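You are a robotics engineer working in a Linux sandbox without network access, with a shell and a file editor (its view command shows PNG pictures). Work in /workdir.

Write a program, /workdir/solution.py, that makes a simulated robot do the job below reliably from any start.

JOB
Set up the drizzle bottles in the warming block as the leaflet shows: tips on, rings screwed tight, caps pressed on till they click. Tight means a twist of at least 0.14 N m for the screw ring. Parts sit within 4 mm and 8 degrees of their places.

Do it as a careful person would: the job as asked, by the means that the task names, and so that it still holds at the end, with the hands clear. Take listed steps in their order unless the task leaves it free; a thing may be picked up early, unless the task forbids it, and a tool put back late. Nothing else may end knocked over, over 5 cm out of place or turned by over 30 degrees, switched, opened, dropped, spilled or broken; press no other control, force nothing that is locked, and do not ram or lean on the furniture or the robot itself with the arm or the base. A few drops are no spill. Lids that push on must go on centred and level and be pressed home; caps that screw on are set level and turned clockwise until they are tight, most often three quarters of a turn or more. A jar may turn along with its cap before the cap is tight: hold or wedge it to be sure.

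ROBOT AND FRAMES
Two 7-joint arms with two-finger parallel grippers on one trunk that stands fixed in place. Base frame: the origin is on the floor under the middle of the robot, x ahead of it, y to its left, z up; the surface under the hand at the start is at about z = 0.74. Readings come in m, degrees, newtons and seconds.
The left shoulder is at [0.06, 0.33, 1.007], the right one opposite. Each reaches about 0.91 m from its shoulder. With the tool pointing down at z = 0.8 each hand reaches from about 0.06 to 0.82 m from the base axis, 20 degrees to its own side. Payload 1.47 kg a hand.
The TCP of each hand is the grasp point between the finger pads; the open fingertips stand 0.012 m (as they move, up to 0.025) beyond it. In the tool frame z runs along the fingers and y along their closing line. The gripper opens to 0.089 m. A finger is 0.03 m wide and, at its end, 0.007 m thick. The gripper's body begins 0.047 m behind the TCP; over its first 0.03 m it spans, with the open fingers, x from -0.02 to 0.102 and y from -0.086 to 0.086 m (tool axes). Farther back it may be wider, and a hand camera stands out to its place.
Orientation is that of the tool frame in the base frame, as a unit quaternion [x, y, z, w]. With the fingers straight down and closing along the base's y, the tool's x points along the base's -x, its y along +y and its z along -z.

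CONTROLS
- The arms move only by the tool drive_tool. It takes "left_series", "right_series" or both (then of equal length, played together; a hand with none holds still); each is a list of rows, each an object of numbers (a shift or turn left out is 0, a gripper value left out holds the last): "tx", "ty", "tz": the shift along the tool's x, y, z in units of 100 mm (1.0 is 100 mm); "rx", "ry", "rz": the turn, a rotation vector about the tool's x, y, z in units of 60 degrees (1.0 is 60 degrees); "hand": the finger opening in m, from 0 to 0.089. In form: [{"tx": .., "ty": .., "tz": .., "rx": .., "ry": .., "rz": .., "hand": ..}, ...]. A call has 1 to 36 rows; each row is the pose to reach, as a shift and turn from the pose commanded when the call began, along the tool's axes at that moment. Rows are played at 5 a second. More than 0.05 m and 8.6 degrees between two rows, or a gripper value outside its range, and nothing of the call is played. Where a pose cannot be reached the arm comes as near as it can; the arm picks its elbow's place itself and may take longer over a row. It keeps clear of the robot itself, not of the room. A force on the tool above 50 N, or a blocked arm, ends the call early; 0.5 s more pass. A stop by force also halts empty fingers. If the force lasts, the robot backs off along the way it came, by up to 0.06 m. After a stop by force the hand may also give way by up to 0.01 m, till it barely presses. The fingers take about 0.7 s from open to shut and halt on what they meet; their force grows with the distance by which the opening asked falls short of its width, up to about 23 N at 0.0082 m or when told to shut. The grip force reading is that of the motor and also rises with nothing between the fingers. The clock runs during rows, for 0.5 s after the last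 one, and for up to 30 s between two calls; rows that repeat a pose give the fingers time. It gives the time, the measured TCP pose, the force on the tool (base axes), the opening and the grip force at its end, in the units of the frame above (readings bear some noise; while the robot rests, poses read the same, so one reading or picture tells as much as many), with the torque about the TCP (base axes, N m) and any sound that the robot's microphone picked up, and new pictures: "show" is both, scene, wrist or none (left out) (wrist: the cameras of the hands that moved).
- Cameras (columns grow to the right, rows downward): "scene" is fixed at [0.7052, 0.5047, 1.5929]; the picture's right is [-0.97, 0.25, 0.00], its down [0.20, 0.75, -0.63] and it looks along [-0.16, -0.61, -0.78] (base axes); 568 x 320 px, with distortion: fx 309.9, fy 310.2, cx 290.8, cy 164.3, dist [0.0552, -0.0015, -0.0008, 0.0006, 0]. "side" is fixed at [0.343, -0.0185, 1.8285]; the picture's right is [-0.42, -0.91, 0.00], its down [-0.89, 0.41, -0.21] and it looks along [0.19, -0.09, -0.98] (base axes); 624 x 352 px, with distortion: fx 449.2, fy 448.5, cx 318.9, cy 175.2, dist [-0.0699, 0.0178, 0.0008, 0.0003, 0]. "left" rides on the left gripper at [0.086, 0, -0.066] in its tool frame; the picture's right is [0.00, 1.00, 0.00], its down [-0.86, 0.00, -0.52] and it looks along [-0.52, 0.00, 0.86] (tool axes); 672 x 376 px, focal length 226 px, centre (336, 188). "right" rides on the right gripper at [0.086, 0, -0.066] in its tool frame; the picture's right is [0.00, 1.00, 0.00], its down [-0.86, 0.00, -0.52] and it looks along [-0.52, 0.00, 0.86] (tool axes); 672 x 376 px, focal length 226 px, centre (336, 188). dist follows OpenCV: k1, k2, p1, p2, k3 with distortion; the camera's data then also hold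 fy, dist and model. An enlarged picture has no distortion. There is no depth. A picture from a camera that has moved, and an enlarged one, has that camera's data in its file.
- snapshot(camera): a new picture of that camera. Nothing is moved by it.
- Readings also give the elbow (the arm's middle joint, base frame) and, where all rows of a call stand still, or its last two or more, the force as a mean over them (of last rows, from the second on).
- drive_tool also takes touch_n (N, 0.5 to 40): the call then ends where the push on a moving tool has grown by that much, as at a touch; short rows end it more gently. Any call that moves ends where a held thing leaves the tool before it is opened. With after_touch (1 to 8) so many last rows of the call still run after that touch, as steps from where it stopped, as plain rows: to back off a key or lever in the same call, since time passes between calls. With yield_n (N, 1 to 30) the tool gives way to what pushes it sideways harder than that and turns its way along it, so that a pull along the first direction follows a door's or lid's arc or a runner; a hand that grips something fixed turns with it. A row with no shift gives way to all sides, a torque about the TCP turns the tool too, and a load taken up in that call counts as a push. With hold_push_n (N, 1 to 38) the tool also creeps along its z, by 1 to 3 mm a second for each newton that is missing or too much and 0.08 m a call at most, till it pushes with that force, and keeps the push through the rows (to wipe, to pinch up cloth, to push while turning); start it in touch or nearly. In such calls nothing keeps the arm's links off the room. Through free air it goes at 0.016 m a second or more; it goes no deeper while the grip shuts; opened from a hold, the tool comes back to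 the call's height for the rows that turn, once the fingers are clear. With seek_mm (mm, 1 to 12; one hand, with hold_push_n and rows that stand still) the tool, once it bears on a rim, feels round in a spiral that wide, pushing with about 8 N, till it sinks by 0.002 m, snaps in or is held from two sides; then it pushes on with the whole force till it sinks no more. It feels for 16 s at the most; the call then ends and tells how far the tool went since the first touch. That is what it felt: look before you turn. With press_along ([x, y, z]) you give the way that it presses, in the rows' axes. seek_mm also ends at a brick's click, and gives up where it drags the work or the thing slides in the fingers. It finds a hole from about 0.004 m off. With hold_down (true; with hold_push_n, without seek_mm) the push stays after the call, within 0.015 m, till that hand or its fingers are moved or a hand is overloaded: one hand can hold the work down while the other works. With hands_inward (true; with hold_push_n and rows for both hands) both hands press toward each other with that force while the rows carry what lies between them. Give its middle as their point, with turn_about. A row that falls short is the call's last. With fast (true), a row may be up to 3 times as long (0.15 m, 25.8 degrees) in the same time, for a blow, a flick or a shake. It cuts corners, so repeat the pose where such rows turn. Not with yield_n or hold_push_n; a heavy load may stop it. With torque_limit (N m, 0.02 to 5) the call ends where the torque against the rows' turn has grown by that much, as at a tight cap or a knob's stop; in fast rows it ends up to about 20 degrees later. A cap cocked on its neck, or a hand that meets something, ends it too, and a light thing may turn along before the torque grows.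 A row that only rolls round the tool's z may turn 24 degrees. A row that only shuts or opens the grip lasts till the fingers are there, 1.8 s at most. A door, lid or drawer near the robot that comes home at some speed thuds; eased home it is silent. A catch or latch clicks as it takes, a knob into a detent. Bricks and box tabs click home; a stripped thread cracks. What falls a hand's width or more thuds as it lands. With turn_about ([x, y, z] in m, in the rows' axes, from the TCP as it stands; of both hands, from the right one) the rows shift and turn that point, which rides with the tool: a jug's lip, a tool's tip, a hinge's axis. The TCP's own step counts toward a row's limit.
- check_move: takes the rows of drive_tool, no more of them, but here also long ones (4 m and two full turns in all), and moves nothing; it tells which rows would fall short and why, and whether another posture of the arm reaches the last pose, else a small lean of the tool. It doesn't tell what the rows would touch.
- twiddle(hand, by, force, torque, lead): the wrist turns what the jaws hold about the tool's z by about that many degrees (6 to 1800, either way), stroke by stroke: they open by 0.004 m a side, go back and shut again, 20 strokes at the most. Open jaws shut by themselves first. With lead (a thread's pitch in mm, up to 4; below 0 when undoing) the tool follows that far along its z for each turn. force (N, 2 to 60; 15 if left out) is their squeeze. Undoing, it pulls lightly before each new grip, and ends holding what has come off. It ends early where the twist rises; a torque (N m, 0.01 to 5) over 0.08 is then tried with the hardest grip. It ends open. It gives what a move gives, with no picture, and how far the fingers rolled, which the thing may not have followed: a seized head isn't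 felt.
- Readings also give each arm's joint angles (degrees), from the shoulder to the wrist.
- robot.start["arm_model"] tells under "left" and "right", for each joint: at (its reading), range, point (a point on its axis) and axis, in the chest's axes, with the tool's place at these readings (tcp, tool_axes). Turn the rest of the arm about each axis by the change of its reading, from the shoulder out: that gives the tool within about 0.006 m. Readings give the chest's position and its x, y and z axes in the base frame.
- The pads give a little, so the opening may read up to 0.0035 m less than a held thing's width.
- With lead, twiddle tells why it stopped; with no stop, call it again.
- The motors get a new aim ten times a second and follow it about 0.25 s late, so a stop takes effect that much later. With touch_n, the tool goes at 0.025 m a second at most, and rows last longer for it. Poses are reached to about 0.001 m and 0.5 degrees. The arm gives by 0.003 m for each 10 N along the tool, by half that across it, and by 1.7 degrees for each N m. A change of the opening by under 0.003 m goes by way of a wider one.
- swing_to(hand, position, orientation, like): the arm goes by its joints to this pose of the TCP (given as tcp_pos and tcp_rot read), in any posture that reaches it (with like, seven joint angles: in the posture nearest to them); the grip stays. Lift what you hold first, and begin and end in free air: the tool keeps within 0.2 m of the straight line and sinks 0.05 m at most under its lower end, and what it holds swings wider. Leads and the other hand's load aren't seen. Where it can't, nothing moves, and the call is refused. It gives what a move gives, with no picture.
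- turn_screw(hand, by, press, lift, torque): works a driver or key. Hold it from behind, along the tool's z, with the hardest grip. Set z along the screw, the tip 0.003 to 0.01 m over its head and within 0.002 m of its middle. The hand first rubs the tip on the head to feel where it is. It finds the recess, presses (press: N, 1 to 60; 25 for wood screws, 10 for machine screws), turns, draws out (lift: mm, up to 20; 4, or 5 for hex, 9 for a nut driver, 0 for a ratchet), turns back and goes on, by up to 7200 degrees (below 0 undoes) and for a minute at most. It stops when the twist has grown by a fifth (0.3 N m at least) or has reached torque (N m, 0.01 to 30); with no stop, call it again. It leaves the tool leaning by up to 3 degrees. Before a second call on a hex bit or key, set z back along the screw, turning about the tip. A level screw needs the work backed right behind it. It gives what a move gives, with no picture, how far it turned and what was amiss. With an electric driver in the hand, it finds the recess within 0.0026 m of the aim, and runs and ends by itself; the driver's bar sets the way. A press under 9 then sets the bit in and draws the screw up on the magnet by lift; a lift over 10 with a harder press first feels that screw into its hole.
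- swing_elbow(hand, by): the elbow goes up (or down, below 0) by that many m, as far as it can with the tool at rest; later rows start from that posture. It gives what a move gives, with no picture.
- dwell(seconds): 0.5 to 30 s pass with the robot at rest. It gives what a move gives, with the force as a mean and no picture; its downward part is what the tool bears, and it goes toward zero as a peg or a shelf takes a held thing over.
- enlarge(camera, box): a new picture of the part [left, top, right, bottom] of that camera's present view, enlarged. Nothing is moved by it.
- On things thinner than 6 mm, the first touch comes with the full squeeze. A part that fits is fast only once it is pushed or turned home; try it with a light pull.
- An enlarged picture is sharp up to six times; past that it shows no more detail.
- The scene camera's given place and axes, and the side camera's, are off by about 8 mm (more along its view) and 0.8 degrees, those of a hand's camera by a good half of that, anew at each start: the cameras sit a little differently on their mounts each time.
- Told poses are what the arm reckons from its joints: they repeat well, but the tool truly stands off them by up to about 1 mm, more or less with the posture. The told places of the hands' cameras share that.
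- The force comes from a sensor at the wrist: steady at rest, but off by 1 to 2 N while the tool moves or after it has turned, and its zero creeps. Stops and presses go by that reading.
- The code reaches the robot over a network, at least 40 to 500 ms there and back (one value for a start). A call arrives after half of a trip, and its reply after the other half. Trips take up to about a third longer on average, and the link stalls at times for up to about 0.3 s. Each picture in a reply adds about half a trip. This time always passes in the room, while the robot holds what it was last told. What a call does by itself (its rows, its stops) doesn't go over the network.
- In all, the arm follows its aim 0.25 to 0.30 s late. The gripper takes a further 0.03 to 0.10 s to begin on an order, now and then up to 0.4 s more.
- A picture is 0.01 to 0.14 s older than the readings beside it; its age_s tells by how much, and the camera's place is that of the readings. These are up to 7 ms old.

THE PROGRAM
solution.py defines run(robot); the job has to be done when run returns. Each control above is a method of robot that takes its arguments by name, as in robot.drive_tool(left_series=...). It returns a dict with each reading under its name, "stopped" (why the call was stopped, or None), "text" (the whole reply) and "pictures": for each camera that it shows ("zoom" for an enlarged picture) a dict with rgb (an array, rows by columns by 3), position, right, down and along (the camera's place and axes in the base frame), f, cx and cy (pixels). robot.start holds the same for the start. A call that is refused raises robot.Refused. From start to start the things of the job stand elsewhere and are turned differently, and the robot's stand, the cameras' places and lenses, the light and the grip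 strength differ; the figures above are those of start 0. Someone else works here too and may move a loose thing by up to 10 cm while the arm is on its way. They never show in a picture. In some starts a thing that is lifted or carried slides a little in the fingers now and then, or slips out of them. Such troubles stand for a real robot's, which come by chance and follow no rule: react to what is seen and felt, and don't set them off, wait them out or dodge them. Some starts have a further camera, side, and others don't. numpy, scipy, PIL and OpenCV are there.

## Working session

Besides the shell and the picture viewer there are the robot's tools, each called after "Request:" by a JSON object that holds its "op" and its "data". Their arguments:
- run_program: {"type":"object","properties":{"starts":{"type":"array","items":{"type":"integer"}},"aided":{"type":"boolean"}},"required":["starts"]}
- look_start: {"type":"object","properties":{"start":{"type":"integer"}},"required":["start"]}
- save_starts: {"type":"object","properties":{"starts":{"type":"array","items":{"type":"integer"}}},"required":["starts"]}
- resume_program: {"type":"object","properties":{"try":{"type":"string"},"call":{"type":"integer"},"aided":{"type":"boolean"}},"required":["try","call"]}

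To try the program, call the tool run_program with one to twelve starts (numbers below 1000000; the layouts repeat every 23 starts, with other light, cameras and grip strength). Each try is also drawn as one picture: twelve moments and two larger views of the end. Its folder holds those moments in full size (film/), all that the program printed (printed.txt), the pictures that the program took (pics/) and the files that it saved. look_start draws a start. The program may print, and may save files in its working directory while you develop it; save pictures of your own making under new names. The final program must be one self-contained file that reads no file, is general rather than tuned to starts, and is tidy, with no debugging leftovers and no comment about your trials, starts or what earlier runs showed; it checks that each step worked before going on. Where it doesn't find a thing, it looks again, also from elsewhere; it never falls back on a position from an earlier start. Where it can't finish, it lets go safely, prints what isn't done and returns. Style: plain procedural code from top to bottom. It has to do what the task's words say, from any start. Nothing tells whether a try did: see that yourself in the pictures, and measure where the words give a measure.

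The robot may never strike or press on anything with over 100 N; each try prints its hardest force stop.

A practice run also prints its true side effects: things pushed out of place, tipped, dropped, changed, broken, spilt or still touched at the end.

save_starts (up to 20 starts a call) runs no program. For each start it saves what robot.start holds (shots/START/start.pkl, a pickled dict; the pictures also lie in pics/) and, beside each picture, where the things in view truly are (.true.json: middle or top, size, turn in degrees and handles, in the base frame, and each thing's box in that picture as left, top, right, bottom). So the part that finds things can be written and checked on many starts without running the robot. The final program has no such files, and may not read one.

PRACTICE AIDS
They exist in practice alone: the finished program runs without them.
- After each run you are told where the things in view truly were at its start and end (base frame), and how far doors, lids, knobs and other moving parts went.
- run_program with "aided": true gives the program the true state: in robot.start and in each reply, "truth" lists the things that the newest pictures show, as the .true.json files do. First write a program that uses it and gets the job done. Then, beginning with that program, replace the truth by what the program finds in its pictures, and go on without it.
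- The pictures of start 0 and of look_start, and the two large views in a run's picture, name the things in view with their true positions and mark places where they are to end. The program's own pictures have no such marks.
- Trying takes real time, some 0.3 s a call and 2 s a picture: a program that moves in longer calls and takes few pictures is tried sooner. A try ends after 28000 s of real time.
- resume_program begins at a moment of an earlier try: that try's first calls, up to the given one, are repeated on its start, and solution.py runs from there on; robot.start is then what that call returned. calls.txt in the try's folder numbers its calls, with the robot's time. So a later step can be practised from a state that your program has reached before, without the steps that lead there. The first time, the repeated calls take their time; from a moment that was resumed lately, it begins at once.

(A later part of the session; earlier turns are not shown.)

Request:
{"op": "run_program", "data": {"starts": [46,48,50,51,54,57,60,61,62,65]}}

```text
start 46: the program ran to its end; ended at 1533 s after 751 calls; force stops 0; side effects: none; picture: runs/016_start46/film.png
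truly, at the start (base frame, m): drizzle bottle middle [0.714, -0.063, 0.812], turned -139.0 degrees; piping tip middle [0.621, -0.296, 0.772], turned -59.0 degrees; drizzle bottle middle [0.657, 0.222, 0.812], turned -175.0 degrees; piping tip middle [0.657, -0.057, 0.772], turned -174.0 degrees; drizzle bottle middle [0.433, 0.214, 0.8], turned -107.0 degrees; piping tip middle [0.643, -0.015, 0.772], turned 80.0 degrees; screw ring middle [0.465, -0.386, 0.756], turned 96.0 degrees; tip cap middle [0.652, -0.171, 0.761], turned 104.0 degrees; screw ring middle [0.441, -0.208, 0.75], turned -7.0 degrees; tip cap middle [0.442, -0.334, 0.749], turned -121.0 degrees; screw ring middle [0.522, -0.405, 0.756], turned -11.0 degrees; tip cap middle [0.496, -0.282, 0.761], turned 47.0 degrees; warming block middle [0.565, -0.02, 0.78], turned -90.0 degrees; drizzle set parts board middle [0.625, -0.02, 0.746], turned -90.0 degrees
truly, at the end (base frame, m): drizzle bottle middle [0.564, 0.055, 0.826], turned -90.0 degrees; piping tip middle [0.565, -0.019, 0.899], turned 47.0 degrees; drizzle bottle middle [0.565, -0.02, 0.826], turned -179.0 degrees; piping tip middle [0.565, -0.096, 0.899], turned 155.0 degrees; drizzle bottle middle [0.565, -0.096, 0.826], turned 91.0 degrees; piping tip middle [0.564, 0.056, 0.899], turned 23.0 degrees; screw ring middle [0.565, -0.02, 0.874], turned -133.0 degrees; tip cap middle [0.565, -0.096, 0.92], turned 149.0 degrees; screw ring middle [0.565, -0.096, 0.874], turned -65.0 degrees; tip cap middle [0.564, 0.056, 0.92], turned 106.0 degrees; screw ring middle [0.564, 0.055, 0.874], turned -104.0 degrees; tip cap middle [0.565, -0.019, 0.92], turned -43.0 degrees
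Setback: the right arm stopped on its way: stopped (right hand): the held thing left the tool; the commanded pose is now the measured one
Setback: the seat for a ring doesn't look as it should
Setback: the seat for a ring doesn't look as it should
Setback: the seat for a ring doesn't look as it should
Setback: the right arm stopped on its way: stopped (right hand): the held thing left the tool; the commanded pose is now the measured one
All three bottles are set up.

start 48: the program ran to its end; ended at 1246 s after 480 calls; force stops 0; side effects: none; picture: runs/016_start48/film.png
truly, at the start (base frame, m): drizzle bottle middle [0.708, -0.026, 0.812], turned -7.0 degrees; piping tip middle [0.652, 0.235, 0.772], turned -49.0 degrees; drizzle bottle middle [0.614, 0.324, 0.812], turned 48.0 degrees; piping tip middle [0.434, -0.043, 0.748], turned 82.0 degrees; drizzle bottle middle [0.529, 0.388, 0.812], turned 50.0 degrees; piping tip middle [0.454, -0.247, 0.76], turned 6.0 degrees; screw ring middle [0.686, -0.275, 0.762], turned -58.0 degrees; tip cap middle [0.488, 0.16, 0.761], turned -94.0 degrees; screw ring middle [0.517, -0.148, 0.762], turned 60.0 degrees; tip cap middle [0.751, -0.253, 0.761], turned -129.0 degrees; screw ring middle [0.454, -0.181, 0.75], turned 83.0 degrees; tip cap middle [0.571, -0.228, 0.761], turned 132.0 degrees; warming block middle [0.565, 0.08, 0.78], turned -90.0 degrees; drizzle set parts board middle [0.625, 0.08, 0.746], turned -90.0 degrees
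truly, at the end (base frame, m): drizzle bottle middle [0.565, 0.155, 0.826], turned -90.0 degrees; piping tip middle [0.565, 0.08, 0.899], turned -78.0 degrees; drizzle bottle middle [0.565, 0.08, 0.826], turned 91.0 degrees; piping tip middle [0.564, 0.155, 0.899], turned -152.0 degrees; drizzle bottle middle [0.565, 0.004, 0.826], turned -88.0 degrees; piping tip middle [0.565, 0.003, 0.899], turned -33.0 degrees; screw ring middle [0.565, 0.004, 0.874], turned -85.0 degrees; tip cap middle [0.564, 0.155, 0.92], turned -6.0 degrees; screw ring middle [0.565, 0.08, 0.874], turned 31.0 degrees; tip cap middle [0.565, 0.003, 0.92], turned -102.0 degrees; screw ring middle [0.565, 0.155, 0.874], turned -53.0 degrees; tip cap middle [0.565, 0.08, 0.92], turned 131.0 degrees
All three bottles are set up.

start 50: the program ran to its end; ended at 1531 s after 594 calls; force stops 0; side effects: none; picture: runs/016_start50/film.png
truly, at the start (base frame, m): drizzle bottle middle [0.656, 0.201, 0.812], turned 25.0 degrees; piping tip middle [0.511, -0.161, 0.76], turned -35.0 degrees; drizzle bottle middle [0.646, 0.352, 0.812], turned 174.0 degrees; piping tip middle [0.803, 0.085, 0.772], turned 39.0 degrees; drizzle bottle middle [0.757, 0.332, 0.812], turned -3.0 degrees; piping tip middle [0.614, -0.293, 0.772], turned 175.0 degrees; screw ring middle [0.518, 0.115, 0.759], turned 53.0 degrees; tip cap middle [0.682, 0.023, 0.761], turned 82.0 degrees; screw ring middle [0.697, -0.269, 0.762], turned 172.0 degrees; tip cap middle [0.631, -0.388, 0.749], turned 27.0 degrees; screw ring middle [0.598, -0.132, 0.762], turned 127.0 degrees; tip cap middle [0.621, -0.248, 0.761], turned -105.0 degrees; warming block middle [0.615, 0.03, 0.78], turned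 -90.0 degrees
truly, at the end (base frame, m): drizzle bottle middle [0.615, 0.106, 0.826], turned 2.0 degrees; piping tip middle [0.616, 0.031, 0.899], turned -5.0 degrees; drizzle bottle middle [0.616, 0.031, 0.826], turned 90.0 degrees; piping tip middle [0.616, 0.106, 0.899], turned -3.0 degrees; drizzle bottle middle [0.615, -0.046, 0.826], turned -88.0 degrees; piping tip middle [0.616, -0.046, 0.899], turned -108.0 degrees; screw ring middle [0.615, -0.046, 0.874], turned 136.0 degrees; tip cap middle [0.616, 0.106, 0.92], turned 163.0 degrees; screw ring middle [0.615, 0.106, 0.874], turned 54.0 degrees; tip cap middle [0.616, -0.046, 0.92], turned 23.0 degrees; screw ring middle [0.616, 0.031, 0.874], turned -65.0 degrees; tip cap middle [0.616, 0.031, 0.92], turned -18.0 degrees
Setback: a cap wasn't grasped
Setback: the right arm stopped on its way: stopped (right hand): the held thing left the tool; the commanded pose is now the measured one
All three bottles are set up.

start 51: the program ran to its end; ended at 1354 s after 597 calls; force stops 0; side effects: none; picture: runs/016_start51/film.png
truly, at the start (base frame, m): drizzle bottle middle [0.708, 0.072, 0.812], turned 169.0 degrees; piping tip middle [0.727, -0.086, 0.772], turned -143.0 degrees; drizzle bottle middle [0.723, 0.308, 0.812], turned -19.0 degrees; piping tip middle [0.492, -0.18, 0.76], turned -179.0 degrees; drizzle bottle middle [0.532, 0.088, 0.812], turned 151.0 degrees; piping tip middle [0.587, -0.201, 0.772], turned -45.0 degrees; screw ring middle [0.79, 0.062, 0.762], turned -17.0 degrees; tip cap middle [0.761, -0.226, 0.761], turned -25.0 degrees; screw ring middle [0.668, -0.256, 0.762], turned 77.0 degrees; tip cap middle [0.492, -0.221, 0.749], turned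 23.0 degrees; screw ring middle [0.489, -0.269, 0.75], turned 6.0 degrees; tip cap middle [0.536, -0.078, 0.761], turned -29.0 degrees; warming block middle [0.615, 0.03, 0.78], turned -90.0 degrees; drizzle set parts board middle [0.675, 0.03, 0.746], turned -90.0 degrees
truly, at the end (base frame, m): drizzle bottle middle [0.615, 0.106, 0.826], turned 180.0 degrees; piping tip middle [0.615, -0.045, 0.899], turned -129.0 degrees; drizzle bottle middle [0.615, 0.03, 0.826], turned -90.0 degrees; piping tip middle [0.615, 0.106, 0.899], turned -120.0 degrees; drizzle bottle middle [0.615, -0.046, 0.826], turned -90.0 degrees; piping tip middle [0.615, 0.03, 0.899], turned 134.0 degrees; screw ring middle [0.615, 0.106, 0.874], turned 134.0 degrees; tip cap middle [0.615, -0.045, 0.92], turned 20.0 degrees; screw ring middle [0.615, -0.046, 0.874], turned 91.0 degrees; tip cap middle [0.615, 0.106, 0.92], turned -93.0 degrees; screw ring middle [0.615, 0.03, 0.874], turned -159.0 degrees; tip cap middle [0.615, 0.03, 0.92], turned -118.0 degrees
Setback: a tip wasn't grasped
Setback: no cap is at hand
All three bottles are set up.

start 54: the program ran to its end; ended at 1424 s after 556 calls; force stops 0; side effects: none; picture: runs/016_start54/film.png
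truly, at the start (base frame, m): drizzle bottle middle [0.599, 0.26, 0.812], turned 14.0 degrees; piping tip middle [0.538, 0.114, 0.748], turned 65.0 degrees; drizzle bottle middle [0.819, 0.103, 0.812], turned -15.0 degrees; piping tip middle [0.523, -0.09, 0.76], turned -82.0 degrees; drizzle bottle middle [0.812, 0.276, 0.812], turned 29.0 degrees; piping tip middle [0.521, -0.152, 0.76], turned 111.0 degrees; screw ring middle [0.578, -0.163, 0.762], turned 3.0 degrees; tip cap middle [0.524, 0.138, 0.749], turned -10.0 degrees; screw ring middle [0.856, -0.225, 0.762], turned 24.0 degrees; tip cap middle [0.57, -0.3, 0.749], turned -178.0 degrees; screw ring middle [0.714, -0.214, 0.762], turned -143.0 degrees; tip cap middle [0.692, -0.303, 0.747], turned -178.0 degrees; warming block middle [0.665, 0.08, 0.78], turned -90.0 degrees; drizzle set parts board middle [0.725, 0.08, 0.746], turned -90.0 degrees
truly, at the end (base frame, m): drizzle bottle middle [0.664, 0.156, 0.826], turned 91.0 degrees; piping tip middle [0.665, 0.003, 0.899], turned -30.0 degrees; drizzle bottle middle [0.665, 0.08, 0.826], turned -89.0 degrees; piping tip middle [0.664, 0.155, 0.899], turned -8.0 degrees; drizzle bottle middle [0.665, 0.004, 0.826], turned -90.0 degrees; piping tip middle [0.665, 0.08, 0.899], turned 120.0 degrees; screw ring middle [0.664, 0.156, 0.874], turned -104.0 degrees; tip cap middle [0.664, 0.155, 0.92], turned 54.0 degrees; screw ring middle [0.665, 0.004, 0.874], turned -140.0 degrees; tip cap middle [0.665, 0.08, 0.92], turned -58.0 degrees; screw ring middle [0.665, 0.08, 0.874], turned 69.0 degrees; tip cap middle [0.665, 0.003, 0.92], turned -87.0 degrees
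Setback: a tip wasn't grasped
All three bottles are set up.

start 57: the program ran to its end; ended at 1448 s after 636 calls; force stops 0; side effects: none; picture: runs/016_start57/film.png
truly, at the start (base frame, m): drizzle bottle middle [0.641, 0.299, 0.812], turned -101.0 degrees; piping tip middle [0.671, -0.107, 0.772], turned 48.0 degrees; drizzle bottle middle [0.396, 0.249, 0.762], turned -174.0 degrees; piping tip middle [0.723, -0.156, 0.772], turned -96.0 degrees; drizzle bottle middle [0.568, 0.205, 0.812], turned 158.0 degrees; piping tip middle [0.755, -0.081, 0.772], turned -114.0 degrees; screw ring middle [0.419, 0.086, 0.75], turned 26.0 degrees; tip cap middle [0.427, -0.192, 0.747], turned -112.0 degrees; screw ring middle [0.455, -0.274, 0.757], turned -90.0 degrees; tip cap middle [0.422, -0.035, 0.749], turned -37.0 degrees; screw ring middle [0.727, -0.345, 0.762], turned 170.0 degrees; tip cap middle [0.727, -0.4, 0.749], turned 165.0 degrees; warming block middle [0.565, -0.02, 0.78], turned -90.0 degrees
truly, at the end (base frame, m): drizzle bottle middle [0.565, 0.055, 0.826], turned -89.0 degrees; piping tip middle [0.565, -0.097, 0.899], turned 148.0 degrees; drizzle bottle middle [0.565, -0.02, 0.826], turned -179.0 degrees; piping tip middle [0.565, -0.02, 0.899], turned 159.0 degrees; drizzle bottle middle [0.566, -0.096, 0.826], turned 1.0 degrees; piping tip middle [0.564, 0.055, 0.899], turned -91.0 degrees; screw ring middle [0.565, -0.02, 0.874], turned -62.0 degrees; tip cap middle [0.565, -0.097, 0.92], turned 54.0 degrees; screw ring middle [0.566, -0.096, 0.874], turned 63.0 degrees; tip cap middle [0.564, 0.055, 0.92], turned -23.0 degrees; screw ring middle [0.565, 0.055, 0.874], turned 16.0 degrees;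 tip cap middle [0.565, -0.02, 0.92], turned 29.0 degrees; truffle middle [0.5, 0.683, 0.748], turned 36.0 degrees
Setback: the right arm stopped on its way: stopped (right hand): the held thing left the tool; the commanded pose is now the measured one
Setback: the right arm stopped on its way: stopped (right hand): the held thing left the tool; the commanded pose is now the measured one
All three bottles are set up.

start 60: the program ran to its end; ended at 2960 s after 1536 calls; force stops 0; side effects: db ring is still touched; picture: runs/016_start60/film.png
truly, at the start (base frame, m): drizzle bottle middle [0.625, 0.468, 0.812], turned 121.0 degrees; piping tip middle [0.497, 0.167, 0.76], turned 26.0 degrees; drizzle bottle middle [0.609, 0.3, 0.812], turned -124.0 degrees; piping tip middle [0.663, -0.284, 0.76], turned 90.0 degrees; drizzle bottle middle [0.548, 0.475, 0.812], turned 112.0 degrees; piping tip middle [0.697, 0.093, 0.772], turned 61.0 degrees; screw ring middle [0.602, -0.261, 0.75], turned -142.0 degrees; tip cap middle [0.736, 0.213, 0.761], turned 29.0 degrees; screw ring middle [0.569, -0.072, 0.762], turned -75.0 degrees; tip cap middle [0.675, -0.214, 0.761], turned 20.0 degrees; screw ring middle [0.515, 0.037, 0.757], turned -131.0 degrees; tip cap middle [0.634, -0.203, 0.761], turned 101.0 degrees; warming block middle [0.615, 0.13, 0.78], turned -90.0 degrees; drizzle set parts board middle [0.675, 0.13, 0.746], turned -90.0 degrees
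truly, at the end (base frame, m): drizzle bottle middle [0.615, 0.205, 0.826], turned 1.0 degrees; piping tip middle [0.616, 0.206, 0.899], turned 156.0 degrees; drizzle bottle middle [0.615, 0.13, 0.826], turned 91.0 degrees; piping tip middle [0.614, 0.053, 0.899], turned 180.0 degrees; drizzle bottle middle [0.614, 0.053, 0.826], turned -90.0 degrees; piping tip middle [0.615, 0.13, 0.899], turned -31.0 degrees; screw ring middle [0.614, 0.053, 0.874], turned -141.0 degrees; tip cap middle [0.736, 0.213, 0.761], turned 29.0 degrees; screw ring middle [0.615, 0.13, 0.874], turned -73.0 degrees; tip cap middle [0.675, -0.214, 0.761], turned 19.0 degrees; screw ring middle [0.109, -0.003, 0.15], turned 152.0 degrees; tip cap middle [0.634, -0.203, 0.761], turned 101.0 degrees
Setback: the left arm stopped on its way: stopped (left hand): the held thing left the tool; the commanded pose is now the measured one
Setback: no ring is at hand
Setback: no ring is at hand
Setback: no ring is at hand
Setback: no ring is at hand
Setback: a ring isn't where it was seen
Setback: no ring is at hand
Setback: a ring isn't where it was seen
Setback: no ring is at hand
Setback: no ring is at hand
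Setback: no ring is at hand
Setback: no ring is at hand
Setback: no ring is at hand
Setback: no ring is at hand
Setback: no ring is at hand
Setback: no ring is at hand
Setback: no ring is at hand
Setback: a ring isn't where it was seen
Setback: no ring is at hand
Setback: no ring is at hand
Setback: no ring is at hand
Setback: no ring is at hand
Setback: no ring is at hand
Setback: no ring is at hand
Setback: no ring is at hand
Setback: no ring is at hand
Not done (wells count from the right): ring at well 3, cap at well 1, cap at well 2, cap at well 3

start 61: the program ran to its end; ended at 1362 s after 507 calls; force stops 0; side effects: none; picture: runs/016_start61/film.png
truly, at the start (base frame, m): drizzle bottle middle [0.572, 0.454, 0.762], turned 10.0 degrees; piping tip middle [0.686, -0.053, 0.772], turned -135.0 degrees; drizzle bottle middle [0.379, 0.122, 0.762], turned 110.0 degrees; piping tip middle [0.682, -0.371, 0.772], turned 85.0 degrees; drizzle bottle middle [0.7, 0.045, 0.812], turned 165.0 degrees; piping tip middle [0.702, -0.318, 0.772], turned -136.0 degrees; screw ring middle [0.521, -0.381, 0.762], turned -73.0 degrees; tip cap middle [0.479, 0.076, 0.761], turned -123.0 degrees; screw ring middle [0.748, -0.222, 0.762], turned -104.0 degrees; tip cap middle [0.708, -0.118, 0.761], turned -50.0 degrees; screw ring middle [0.658, -0.209, 0.762], turned -15.0 degrees; tip cap middle [0.437, -0.123, 0.749], turned -63.0 degrees; warming block middle [0.565, -0.02, 0.78], turned -90.0 degrees; drizzle set parts board middle [0.625, -0.02, 0.746], turned -90.0 degrees
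truly, at the end (base frame, m): drizzle bottle middle [0.565, 0.056, 0.826], turned -180.0 degrees; piping tip middle [0.565, 0.056, 0.899], turned -133.0 degrees; drizzle bottle middle [0.565, -0.02, 0.826], turned 1.0 degrees; piping tip middle [0.564, -0.02, 0.899], turned -1.0 degrees; drizzle bottle middle [0.565, -0.096, 0.826], turned 91.0 degrees; piping tip middle [0.566, -0.096, 0.899], turned 134.0 degrees; screw ring middle [0.565, -0.096, 0.874], turned 108.0 degrees; tip cap middle [0.564, -0.02, 0.92], turned 42.0 degrees; screw ring middle [0.565, 0.056, 0.874], turned -72.0 degrees; tip cap middle [0.566, -0.096, 0.92], turned -6.0 degrees; screw ring middle [0.565, -0.02, 0.874], turned -178.0 degrees; tip cap middle [0.565, 0.056, 0.92], turned -18.0 degrees; truffle middle [0.5, 0.683, 0.748], turned 36.0 degrees
All three bottles are set up.

start 62: the program ran to its end; ended at 1376 s after 547 calls; force stops 0; side effects: none; picture: runs/016_start62/film.png
truly, at the start (base frame, m): drizzle bottle middle [0.755, 0.337, 0.812], turned 47.0 degrees; piping tip middle [0.596, -0.258, 0.772], turned -40.0 degrees; drizzle bottle middle [0.707, 0.153, 0.812], turned -101.0 degrees; piping tip middle [0.766, -0.374, 0.748], turned 44.0 degrees; drizzle bottle middle [0.721, 0.077, 0.812], turned -137.0 degrees; piping tip middle [0.777, -0.255, 0.772], turned 176.0 degrees; screw ring middle [0.503, -0.331, 0.75], turned -78.0 degrees; tip cap middle [0.486, -0.203, 0.749], turned 107.0 degrees; screw ring middle [0.785, -0.143, 0.762], turned 114.0 degrees; tip cap middle [0.601, -0.301, 0.761], turned -123.0 degrees; screw ring middle [0.718, -0.043, 0.762], turned 42.0 degrees; tip cap middle [0.475, -0.056, 0.749],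 turned 15.0 degrees; warming block middle [0.615, 0.03, 0.78], turned -90.0 degrees
truly, at the end (base frame, m): drizzle bottle middle [0.615, 0.106, 0.826], turned 0.0 degrees; piping tip middle [0.615, 0.03, 0.899], turned 62.0 degrees; drizzle bottle middle [0.615, 0.031, 0.826], turned -89.0 degrees; piping tip middle [0.615, 0.105, 0.899], turned -94.0 degrees; drizzle bottle middle [0.615, -0.046, 0.826], turned 180.0 degrees; piping tip middle [0.614, -0.046, 0.899], turned -152.0 degrees; screw ring middle [0.615, -0.046, 0.874], turned 133.0 degrees; tip cap middle [0.615, 0.03, 0.92], turned 48.0 degrees; screw ring middle [0.615, 0.031, 0.874], turned -33.0 degrees; tip cap middle [0.614, -0.046, 0.92], turned 86.0 degrees; screw ring middle [0.615, 0.106, 0.874], turned -123.0 degrees; tip cap middle [0.615, 0.105, 0.92], turned -164.0 degrees
Setback: a cap wasn't grasped
All three bottles are set up.

start 65: the program ran to its end; ended at 1398 s after 586 calls; force stops 0; side effects: none; picture: runs/016_start65/film.png
truly, at the start (base frame, m): drizzle bottle middle [0.486, 0.277, 0.812], turned -96.0 degrees; piping tip middle [0.428, -0.329, 0.76], turned -113.0 degrees; drizzle bottle middle [0.433, 0.039, 0.8], turned -63.0 degrees; piping tip middle [0.751, -0.184, 0.772], turned -131.0 degrees; drizzle bottle middle [0.646, 0.456, 0.762], turned 117.0 degrees; piping tip middle [0.448, -0.186, 0.76], turned -29.0 degrees; screw ring middle [0.745, 0.021, 0.762], turned -80.0 degrees; tip cap middle [0.492, -0.373, 0.761], turned 1.0 degrees; screw ring middle [0.508, -0.269, 0.762], turned 116.0 degrees; tip cap middle [0.66, -0.383, 0.761], turned -114.0 degrees; screw ring middle [0.646, 0.003, 0.762], turned -97.0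 degrees; tip cap middle [0.431, -0.034, 0.749], turned -173.0 degrees; warming block middle [0.565, -0.02, 0.78], turned -90.0 degrees; drizzle set parts board middle [0.625, -0.02, 0.746], turned -90.0 degrees
truly, at the end (base frame, m): drizzle bottle middle [0.565, 0.056, 0.826], turned 2.0 degrees; piping tip middle [0.565, 0.056, 0.899], turned -172.0 degrees; drizzle bottle middle [0.565, -0.02, 0.826], turned 2.0 degrees; piping tip middle [0.565, -0.095, 0.899], turned -119.0 degrees; drizzle bottle middle [0.565, -0.096, 0.826], turned -179.0 degrees; piping tip middle [0.564, -0.02, 0.899], turned 30.0 degrees; screw ring middle [0.565, -0.096, 0.874], turned 93.0 degrees; tip cap middle [0.565, 0.056, 0.92], turned 16.0 degrees; screw ring middle [0.565, -0.02, 0.874], turned 148.0 degrees; tip cap middle [0.565, -0.095, 0.92], turned -124.0 degrees; screw ring middle [0.565, 0.056, 0.874], turned 139.0 degrees; tip cap middle [0.564, -0.02, 0.92], turned -5.0 degrees; truffle middle [0.5, 0.683, 0.748], turned 36.0 degrees
Setback: the seat for a bottle doesn't look as it should
Setback: a bottle didn't go home
Setback: a tip wasn't grasped
All three bottles are set up.
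```

```bash
cd /workdir/runs; grep -n -B14 -A26 "left the tool" 016_start60/log.txt | cut -c1-190 | head -80
```

```text
60- 364.1 TAKE tip  [ 663. -284.  759.] t0 right w0 c2.2 pick0 b0
61- 383.1    close #53 0.58 moved[ 0.6 -0.9  0.1]  
62- 386.1    plan right w0 c0.6 pick0 b0
63- 394.9    held [('right', 0.0208)]
64- 394.9 SEAT tip right 0 c1.4
65- 400.3    seat #55 True moved[-0.  -1.5 -0.3] 0.36 
66- 400.3    grip #57 0.67 moved[-0.9 -1.5 -0.9] turned0.5 prior  fit 
67- 408.6    feel short 4.4 F[-0.2, 0.1, 0.4] open 0.0208 touch
68- 414.9    inspect #58 0.57 0.1 moved[0.8 0.1] 
69- 414.9 TAKE ring  [515.  36. 757.] t31 left w1 c1.4 pick31 b0
70- 434.3    close #60 0.75 moved[-0.3  0.9 -0.2]  
71- 437.8    plan left w1 c-0.1 pick31 b0
72- 446.8    held [('left', 0.0347)]
73- 446.8 SEAT ring left 1 c0.1
74: 449.3    STOPPED swing_to stopped (left hand): the held thing left the tool; the commanded pose is now the measured one
75- 449.3    heard thud, thud
76: 450.5 SETBACK the left arm stopped on its way: stopped (left hand): the held thing left the tool; the commanded pose is now the measured one
77- 507.3 survey ['pink', 'white', 'dark'] block [614.3 130.3 807.7] cpu18
78- 507.3     ring  0.63 [569. -73. 760.] t0 
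79- 507.3     ring  0.57 [ 601. -262.  749.] t0 
80- 507.3     cap  0.71 [ 676. -215.  759.] t0 
81- 507.3     cap  0.69 [736. 213. 760.] t0 
82- 507.3     cap  0.69 [ 634. -204.  760.] t0 
83- 507.3 TAKE ring  [569. -73. 760.] t0 left w1 c0.3 pick0 b0
84- 535.7    close #72 0.79 moved[-0.8  1.7  1.5]  
85- 540.1    plan left w1 c-1.3 pick0 b0
86- 549.4    held [('left', 0.036)]
87- 549.4 SEAT ring left 1 c0.1
88- 558.2    seat #74 True moved[ 0.4 -1.2  0.7] 0.38 
89- 558.2    grip #76 0.59 moved[0.1 0.1 0. ] turned0.4 prior  fit 
90- 567.6    feel short 6.3 F[-0.2, 0.3, 0.1] open 0.036 touch
91- 574.1    inspect #77 0.41 0.2 moved[ 0.4 -0.2] 
92- 574.1 TIGHTEN 1
93- 585.5    tip_shows 0.4
94- 585.5    inspect #79 0.33 -0.1 moved[-0.1  0.9] 
95- 594.2    twiddle 800.0 6 None None [0.6145, 0.1297, 0.9005] [-2.0, -1.4, 0.0] -13.3
96- 654.4    twiddle 800.0 6 None None [0.6135, 0.129, 0.8981] [-1.0, -0.2, 0.0] -87.3
97- 707.3    twiddle 11.0 2 the twist at the wrist rose to the torque asked for None [0.6133, 0.1293, 0.898] [-0.3, 0.1, -0.1] -108.0
98- 726.2    inspect #81 0.33 0.5 moved[-1.2  0.2] 
99- 726.2 TAKE ring  [ 601. -262.  749.] t0 right w0 c2.0 pick0 b0
100- 742.1    close #83 0.58 moved[0.8 0.4 0.1]  
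101- 745.5    plan right w0 c0.5 pick0 b0
102- 754.0    held [('right', 0.0355)]
```

```bash
cd /workdir/runs; for s in 46 50 57; do echo == $s; grep -B5 -A3 "SETBACK" 016_start$s/log.txt | cut -c1-150; done
```

```text
== 46
 393.3    plan right w0 c0.0 pick24 b0
 401.4    held [('right', 0.0359)]
 401.4 SEAT ring right 0 c0.1
 406.5    STOPPED swing_to stopped (right hand): the held thing left the tool; the commanded pose is now the measured one
 406.5    heard thud
 408.7 SETBACK the right arm stopped on its way: stopped (right hand): the held thing left the tool; the commanded pose is now the measured one
 449.7 survey ['pink', 'white', 'dark'] block [564.1 -21.5 807.1] cpu16
 449.7     ring  0.61 [ 564. -205.  761.] t180 
 449.7     ring  0.57 [ 466. -387.  754.] t20 
--
 606.2    plan left w2 c2.7 pick30 b60
 614.4    held [('left', 0.0348)]
 614.4 SEAT ring left 2 c0.2
 621.7    tip_shows 0.09
 621.7    seat #90 False moved[-0.   0.9  1.2] 0.41 
 621.7 SETBACK the seat for a ring doesn't look as it should
 623.9 LAY ring None
 632.9    feel short 5.0 F[-0.2, 0.2, 0.3] open 0.0348 touch
 635.5 REVIEW 2
--
 654.0    plan left w2 c2.7 pick30 b60
 662.0    held [('left', 0.0348)]
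 662.0 SEAT ring left 2 c0.2
 669.4    tip_shows 0.08
 669.4    seat #96 False moved[ 0.4 -1.3 -0.1] 0.50 
 669.4 SETBACK the seat for a ring doesn't look as it should
 671.6 LAY ring None
 680.6    feel short 4.2 F[-0.1, -0.2, 0.2] open 0.0348 touch
 683.1 REVIEW 2
--
 701.8    plan left w2 c2.7 pick30 b60
 710.2    held [('left', 0.0348)]
 710.2 SEAT ring left 2 c0.2
 717.6    tip_shows 0.11
 717.6    seat #102 False moved[ 0.4 -0.7  0.1] 0.61 
 717.6 SETBACK the seat for a ring doesn't look as it should
 719.8 LAY ring None
 729.0    feel short 3.8 F[-0.3, 0.5, 0.4] open 0.0348 touch
 731.5 REVIEW 2
--
1378.2    plan right w1 c0.0 pick0 b0
1386.3    held [('right', 0.0137)]
1386.3 SEAT cap right 1 c0.1
1387.8    STOPPED swing_to stopped (right hand): the held thing left the tool; the commanded pose is now the measured one
1387.8    heard thud
1389.0 SETBACK the right arm stopped on its way: stopped (right hand): the held thing left the tool; the commanded pose is now the measured one
1427.0 survey ['pink', 'white', 'dark'] block [564.1 -21.5 807.1] cpu6
1427.0     cap  0.54 [ 495. -283.  760.] t0 
1427.0     cap  0.54 [ 442. -336.  748.] t0 
== 50
 101.5     tip  0.50 [ 512. -160.  758.] t0 
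 101.5     tip  0.41 [802.  85. 772.] t0 
 101.5 TAKE cap  [683.  24. 760.] t0 left wNone c2.8 pick10 b10
 142.0    close #18 0.75 moved[-1.4 -0.9  0.7]  
 145.6    plan left wNone c1.3 pick10 b10
 157.4 SETBACK a cap wasn't grasped
 219.0 survey ['pink', 'white', 'dark'] block [614.4  30.3 808.1] cpu45
 219.0     bottle dark 0.60 [655. 201. 812.] t0 
 219.0     bottle white 0.55 [645. 352. 812.] t0 
--
1293.6    close #112 0.91 moved[-0.4 -0.3 -0.3]  
1297.1    plan right w1 c-0.2 pick0 b0
1306.5    held [('right', 0.0)]
1306.5 SEAT cap right 1 c0.8
1306.5    STOPPED swing_to stopped (right hand): the held thing left the tool; the commanded pose is now the measured one
1307.8 SETBACK the right arm stopped on its way: stopped (right hand): the held thing left the tool; the commanded pose is now the measured one
1361.6 survey ['pink', 'white', 'dark'] block [614.8  29.9 808. ] cpu6
1361.6     cap  0.84 [ 623. -251.  759.] t0 
1361.6     cap  0.51 [698. -38. 762.] t0 
== 57
 307.1    close #39 0.63 moved[ 0.5  0.3 -1.6]  
 309.9    plan right w0 c-0.9 pick0 b0
 318.3    held [('right', 0.0182)]
 318.3 SEAT tip right 0 c0.0
 318.3    STOPPED swing_to stopped (right hand): the held thing left the tool; the commanded pose is now the measured one
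 319.4 SETBACK the right arm stopped on its way: stopped (right hand): the held thing left the tool; the commanded pose is now the measured one
 358.4 survey ['pink', 'white', 'dark'] block [565.6 -20.6 807.1] cpu27
 358.4     ring  0.60 [ 726. -345.  760.] t0 
 358.4     ring  0.60 [420.  87. 750.] t11 
--
 960.5    plan right w2 c-1.3 pick0 b0
 969.8    held [('right', 0.0353)]
 969.8 SEAT ring right 2 c0.2
 971.1    STOPPED swing_to stopped (right hand): the held thing left the tool; the commanded pose is now the measured one
 971.1    heard thud
 974.3 SETBACK the right arm stopped on its way: stopped (right hand): the held thing left the tool; the commanded pose is now the measured one
1018.8 survey ['pink', 'white', 'dark'] block [565.6 -20.6 807.1] cpu15
1018.8     ring  0.60 [ 662. -137.  764.] t180 
1018.8     cap  0.73 [422. -34. 751.] t0 
```

View /workdir/runs/016_start60/film.png

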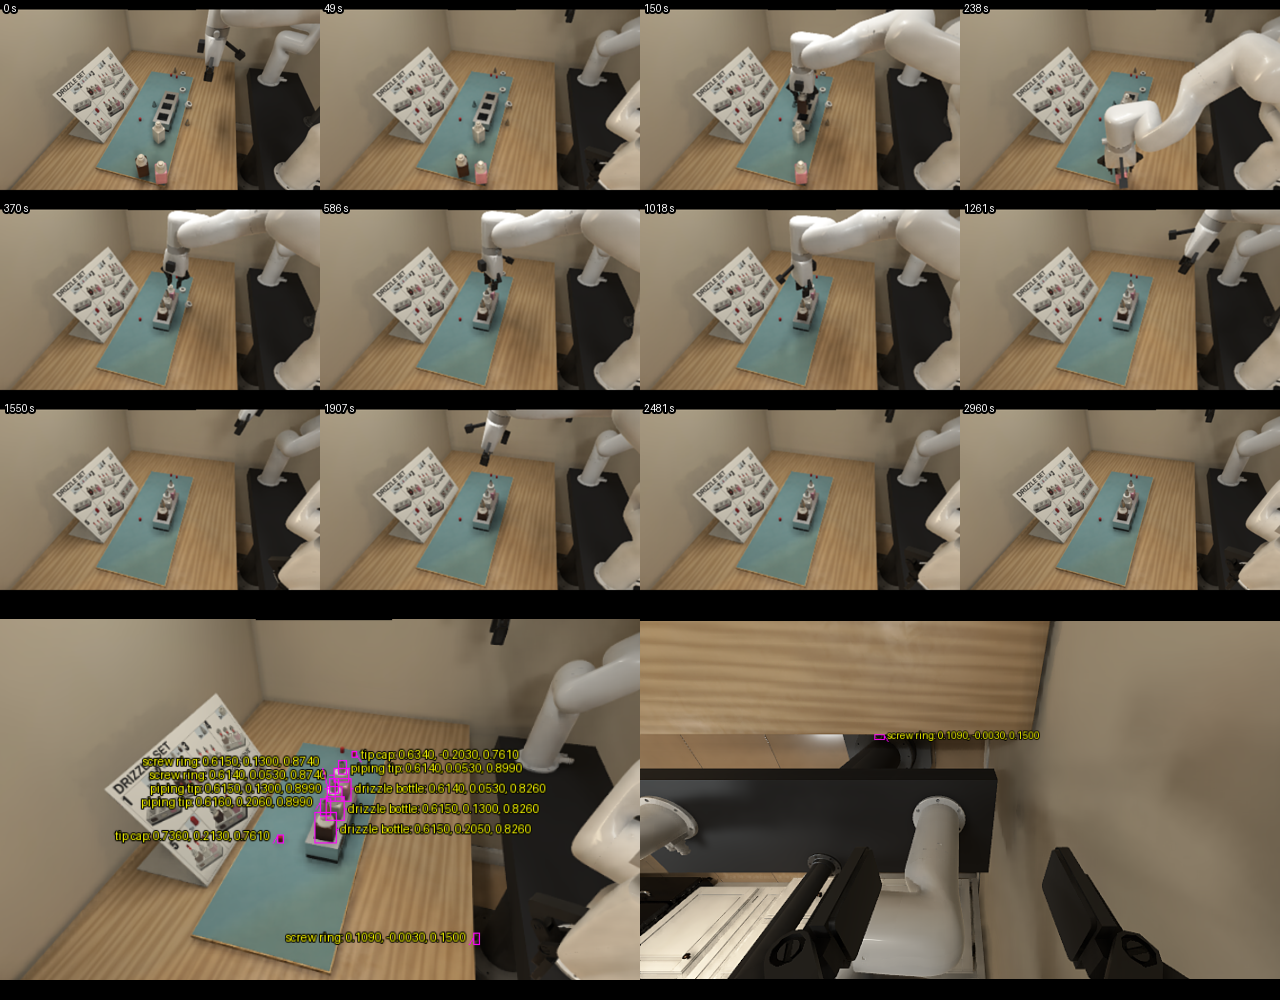

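```bash
cd /workdir/runs; head -3 016_start60/calls.txt | cut -c1-250; awk '{for(i=1;i<=NF;i++) if($i+0>436 && $i+0<452 && i<=3){print substr($0,1,330); break}}' 016_start60/calls.txt | head -30; ls 016_start60 016_start60/film
```

```text
1 1.9 s swing_to
2 3.7 s swing_to
3 5.6 s swing_to
243 437.8 s drive_tool
244 441.5 s drive_tool
245 443.4 s drive_tool
246 445.2 s drive_tool
247 446.8 s drive_tool
248 449.3 s swing_to
249 450.5 s swing_to
437 1019.7 s enlarge
438 1021.5 s drive_tool
439 1021.7 s enlarge
440 1024.4 s dwell
441 1025.6 s drive_tool
442 1027.5 s swing_to
443 1028.8 s drive_tool
444 1029.0 s enlarge
445 1030.8 s drive_tool
446 1031.0 s enlarge
447 1032.9 s swing_to
448 1034.8 s swing_to
449 1035.9 s drive_tool
450 1037.7 s swing_to
451 1039.4 s swing_to
016_start60:
calls.txt
film
film.png
log.txt
pics
printed.txt
shots.pkl
solution.py

016_start60/film:
00_0s.png
01_49s.png
02_150s.png
03_238s.png
04_370s.png
05_586s.png
06_1018s.png
07_1261s.png
08_1550s.png
09_1907s.png
10_2481s.png
11_2960s.png
```

```bash
cd /workdir/runs; sed -n '/TAKE ring/,$p' 016_start46/log.txt | cut -c1-150 | sed -n '1,95p'
```

```text
 378.3 TAKE ring  [ 522. -406.  755.] t23 right w0 c1.5 pick23 b0
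 389.9    close #60 0.75 moved[-2.  -0.2  0.4]  
 393.3    plan right w0 c0.0 pick24 b0
 401.4    held [('right', 0.0359)]
 401.4 SEAT ring right 0 c0.1
 406.5    STOPPED swing_to stopped (right hand): the held thing left the tool; the commanded pose is now the measured one
 406.5    heard thud
 408.7 SETBACK the right arm stopped on its way: stopped (right hand): the held thing left the tool; the commanded pose is now the measured one
 449.7 survey ['pink', 'white', 'dark'] block [564.1 -21.5 807.1] cpu16
 449.7     ring  0.61 [ 564. -205.  761.] t180 
 449.7     ring  0.57 [ 466. -387.  754.] t20 
 449.7     cap  0.77 [ 652. -172.  761.] t0 
 449.7     cap  0.57 [ 442. -334.  748.] t0 
 449.7     cap  0.53 [ 496. -283.  759.] t0 
 449.7 REVIEW 0
 480.0    inspect #72 0.07 None moved[0. 0.] 
 520.9 survey ['pink', 'white', 'dark'] block [564.1 -21.5 807.1] cpu18
 520.9     ring  0.61 [ 564. -205.  760.] t180 
 520.9     ring  0.55 [ 465. -388.  755.] t23 
 520.9     ring  0.47 [ 439. -211.  755.] t23 
 520.9     cap  0.83 [ 652. -172.  759.] t0 
 520.9     cap  0.60 [ 442. -336.  747.] t0 
 520.9     cap  0.55 [ 495. -283.  760.] t0 
 520.9 REVIEW 0
 551.8    inspect #84 0.58 -0.8 moved[1.6 0.6] 
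 551.8 TAKE ring  [ 564. -205.  760.] t180 right wNone c7.2 pick30 b150
 562.8    close #86 0.61 moved[-1.7  0.  -0.2]  
 566.5    plan right wNone c5.7 pick30 b150
 574.5    held [('right', 0.0359)]
 574.5 LAY ring 105
 584.3    feel short 5.7 F[0.1, 0.0, 0.4] open 0.0348 touch
 586.9 TAKE ring  [520. 220. 770.] t90 left w2 c4.2 pick30 b60
 603.0    close #88 0.72 moved[-7.1  1.3  0.2]  
 606.2    plan left w2 c2.7 pick30 b60
 614.4    held [('left', 0.0348)]
 614.4 SEAT ring left 2 c0.2
 621.7    tip_shows 0.09
 621.7    seat #90 False moved[-0.   0.9  1.2] 0.41 
 621.7 SETBACK the seat for a ring doesn't look as it should
 623.9 LAY ring None
 632.9    feel short 5.0 F[-0.2, 0.2, 0.3] open 0.0348 touch
 635.5 REVIEW 2
 642.0    inspect #92 0.60 0.3 moved[1.1 2.4] 
 642.0 TAKE ring  [520. 220. 770.] t90 left w2 c4.2 pick30 b60
 650.9    close #94 0.70 moved[-0.3  0.  -0.5]  
 654.0    plan left w2 c2.7 pick30 b60
 662.0    held [('left', 0.0348)]
 662.0 SEAT ring left 2 c0.2
 669.4    tip_shows 0.08
 669.4    seat #96 False moved[ 0.4 -1.3 -0.1] 0.50 
 669.4 SETBACK the seat for a ring doesn't look as it should
 671.6 LAY ring None
 680.6    feel short 4.2 F[-0.1, -0.2, 0.2] open 0.0348 touch
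 683.1 REVIEW 2
 689.9    inspect #98 0.67 1.3 moved[-0.6  0.4] 
 689.9 TAKE ring  [520. 220. 770.] t90 left w2 c4.2 pick30 b60
 698.0    close #100 0.70 moved[ 0.1  0.5 -0.4]  
 701.8    plan left w2 c2.7 pick30 b60
 710.2    held [('left', 0.0348)]
 710.2 SEAT ring left 2 c0.2
 717.6    tip_shows 0.11
 717.6    seat #102 False moved[ 0.4 -0.7  0.1] 0.61 
 717.6 SETBACK the seat for a ring doesn't look as it should
 719.8 LAY ring None
 729.0    feel short 3.8 F[-0.3, 0.5, 0.4] open 0.0348 touch
 731.5 REVIEW 2
 738.1    inspect #104 0.51 0.8 moved[-0.7  0.8] 
 738.1 TAKE ring  [520. 220. 770.] t90 left w2 c4.2 pick30 b60
 745.5    close #106 0.74 moved[3.3 0.1 0.2]  
 748.5    plan left w2 c2.7 pick30 b60
 756.5    held [('left', 0.0348)]
 756.5 SEAT ring left 2 c0.2
 763.7    tip_shows 0.22
 763.7    seat #108 True moved[ 0.6 -0.7  0.8] 0.58 
 763.7    grip #110 0.80 moved[ 0.1 -0.9 -0.3] turned0.7 prior  fit 
 772.2    feel short 6.2 F[-0.1, 0.1, 0.1] open 0.0348 touch
 779.4    tip_shows 0.39
 779.4    inspect #111 0.42 0.2 moved[-0.3 -1.3] 
 779.4 TIGHTEN 2
 787.1    inspect #113 0.40 0.0 moved[-0.6  0.4] 
 795.0    twiddle 800.0 6 None None [0.564, 0.056, 0.8995] [-0.1, 0.5, -0.2] -74.8
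 846.5    twiddle 800.0 6 None None [0.5646, 0.0549, 0.8954] [-0.7, 1.0, -0.7] -149.8
 899.6    twiddle 11.0 2 the twist at the wrist rose to the torque asked for None [0.5651, 0.0553, 0.8957] [0.4, 0.4, 0.0] -0.4
 925.8    inspect #115 0.37 -0.6 moved[-1.6  0.2] 
 925.8 TAKE ring  [ 439. -211.  755.] t23 left w1 c0.9 pick23 b0
 935.6    close #117 0.73 moved[ 2.9  3.4 -5. ]  
 950.0    close #119 0.68 moved[-1.4 -1.  -1.3]  
 953.2    plan right w0 c-0.6 pick0 b0
 961.6    held [('right', 0.0355)]
 961.6 SEAT ring right 0 c0.1
 972.5    seat #121 True moved[-1.5 -0.  -0.5] 0.40 
 972.5    grip #123 0.67 moved[-0.7 -0.8  0.1] turned0.5 prior  fit 
 981.3    feel short 6.0 F[-0.3, -0.1, 0.2] open 0.0355 touch
 986.9    inspect #124 0.34 0.3 moved[-0.6 -0.5] 
 986.9 TIGHTEN 0
```

```bash
cd /workdir/runs; for s in 51 54 62 65; do echo == $s; grep -B5 -A4 "SETBACK" 016_start$s/log.txt | cut -c1-150; done
```

```text
== 51
 314.1    feel short 5.4 F[-0.2, -0.5, 0.2] open 0.0208 touch
 320.5    inspect #44 0.61 0.3 moved[-0.   0.7] 
 320.5 TAKE tip  [ 492. -179.  759.] t0 right w1 c1.4 pick0 b0
 330.3    close #46 0.66 moved[-0.1 -1.3  0.5]  
 333.5    plan right w1 c-0.3 pick0 b0
 344.1 SETBACK a tip wasn't grasped
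 388.0 survey ['pink', 'white', 'dark'] block [615.5  31.8 806.9] cpu31
 388.0     ring  0.72 [ 668. -255.  760.] t0 
 388.0     ring  0.66 [ 488. -268.  748.] t0 
 388.0     ring  0.53 [789.  63. 762.] t0 
--
1233.6    seat #116 True moved[-0.5 -1.   1.7] 0.41 
1233.6    grip #118 0.64 moved[-0.5  1.1 -0.4] turned0.6 prior  fit 
1238.7    heard snap
1241.1    feel short 6.0 F[0.1, 0.1, 0.7] open 0.0136 touch
1247.3    inspect #119 0.36 -0.3 moved[ 0.1 -0.6] 
1247.3 SETBACK no cap is at hand
1294.4 survey ['pink', 'white', 'dark'] block [615.5  31.8 806.9] cpu7
1294.4     cap  0.66 [535. -77. 758.] t0 
1294.4 TAKE cap  [535. -77. 758.] t0 left w1 c3.1 pick20 b-20
1311.5    close #131 0.60 moved[1.3 0.5 1.7]  
== 54
 385.6    feel short 4.5 F[-0.3, 0.0, 0.1] open 0.0207 touch
 393.1    inspect #48 0.65 -0.3 moved[-0.  -0.1] 
 393.1 TAKE tip  [ 519. -151.  758.] t0 left w2 c1.6 pick0 b0
 414.6    close #50 0.66 moved[ 1.3 -0.5  1.5]  
 418.1    plan left w2 c-0.2 pick0 b0
 429.7 SETBACK a tip wasn't grasped
 491.8 survey ['pink', 'white', 'dark'] block [664.4  80.4 807.8] cpu25
 491.8     ring  0.64 [ 713. -214.  760.] t0 
 491.8     ring  0.54 [ 577. -163.  762.] t11 
 491.8     ring  0.42 [ 854. -225.  759.] t180 
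== 62
1177.3    feel short 5.3 F[0.0, -0.4, 0.8] open 0.0137 touch
1184.7    inspect #100 0.83 0.2 moved[-0.5  0.3] 
1184.7 TAKE cap  [ 485. -202.  748.] t0 right w1 c1.8 pick0 b0
1195.5    close #102 0.77 moved[ 0.1 -0.3  0.1]  
1198.9    plan right w1 c0.2 pick0 b0
1210.5 SETBACK a cap wasn't grasped
1262.4 survey ['pink', 'white', 'dark'] block [613.7  30.6 808.1] cpu6
1262.4     cap  0.59 [474. -55. 751.] t0 
1262.4     cap  0.58 [ 491. -115.  748.] t0 
1262.4 TAKE cap  [474. -55. 751.] t0 left w2 c0.2 pick0 b0
== 65
 120.2    close #18 0.66 moved[ 0.2 -1.4 -0.6] pink 
 123.1    plan left w0 c3.4 pick30 b60
 132.3    held [('left', 0.044)]
 132.3 SEAT bottle left 0 c1.8
 142.4    seat #20 False moved[0. 0. 0.] 0.34 [565.  -19.8 809. ]
 142.4 SETBACK the seat for a bottle doesn't look as it should
 144.4 LAY bottle None
 150.4    feel short 4.3 F[-0.5, 0.2, -0.1] open 0.044 touch
 153.3 REVIEW 0
 198.3 survey ['pink', 'white', 'dark'] block [565.  -19.8 809. ] cpu47
--
 350.7    held [('left', 0.044)]
 350.7 SEAT bottle left 1 c0.1
 359.9    seat #48 True moved[ 0.   0.  -0.2] 0.77 [564.8 -20.  808.5]
 359.9    grip #50 0.62 moved[-0.5  1.5 -1.1] turned0.2 prior  fit 
 367.6    feel short 44.4 F[0.1, 1.2, -0.7] open 0.044 touch
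 368.9 SETBACK a bottle didn't go home
 370.6 SEAT bottle left 1 c0.1
 377.0    seat #51 True moved[0.  0.2 0.1] 0.78 [564.8 -19.8 808.6]
 377.0    grip #53 0.62 moved[-0.  -0.5 -2.2] turned0.3 prior  fit 
 388.6    feel short 5.5 F[-0.1, -0.1, -1.9] open 0.044 touch
--
 482.9    feel short 5.6 F[0.0, 0.4, 0.8] open 0.0204 touch
 489.4    inspect #68 0.56 0.5 moved[1.2 0.5] 
 489.4 TAKE tip  [ 427. -326.  759.] t0 right w2 c1.5 pick0 b0
 501.0    close #70 0.59 moved[ 2.  -1.4  1.1]  
 503.8    plan right w2 c-0.5 pick0 b0
 514.6 SETBACK a tip wasn't grasped
 557.8 survey ['pink', 'white', 'dark'] block [564.8 -19.8 808.6] cpu30
 557.8     ring  0.62 [647.   3. 765.] t0 
 557.8     ring  0.52 [745.  22. 764.] t0 
 557.8     ring  0.47 [ 509. -266.  762.] t0 
```

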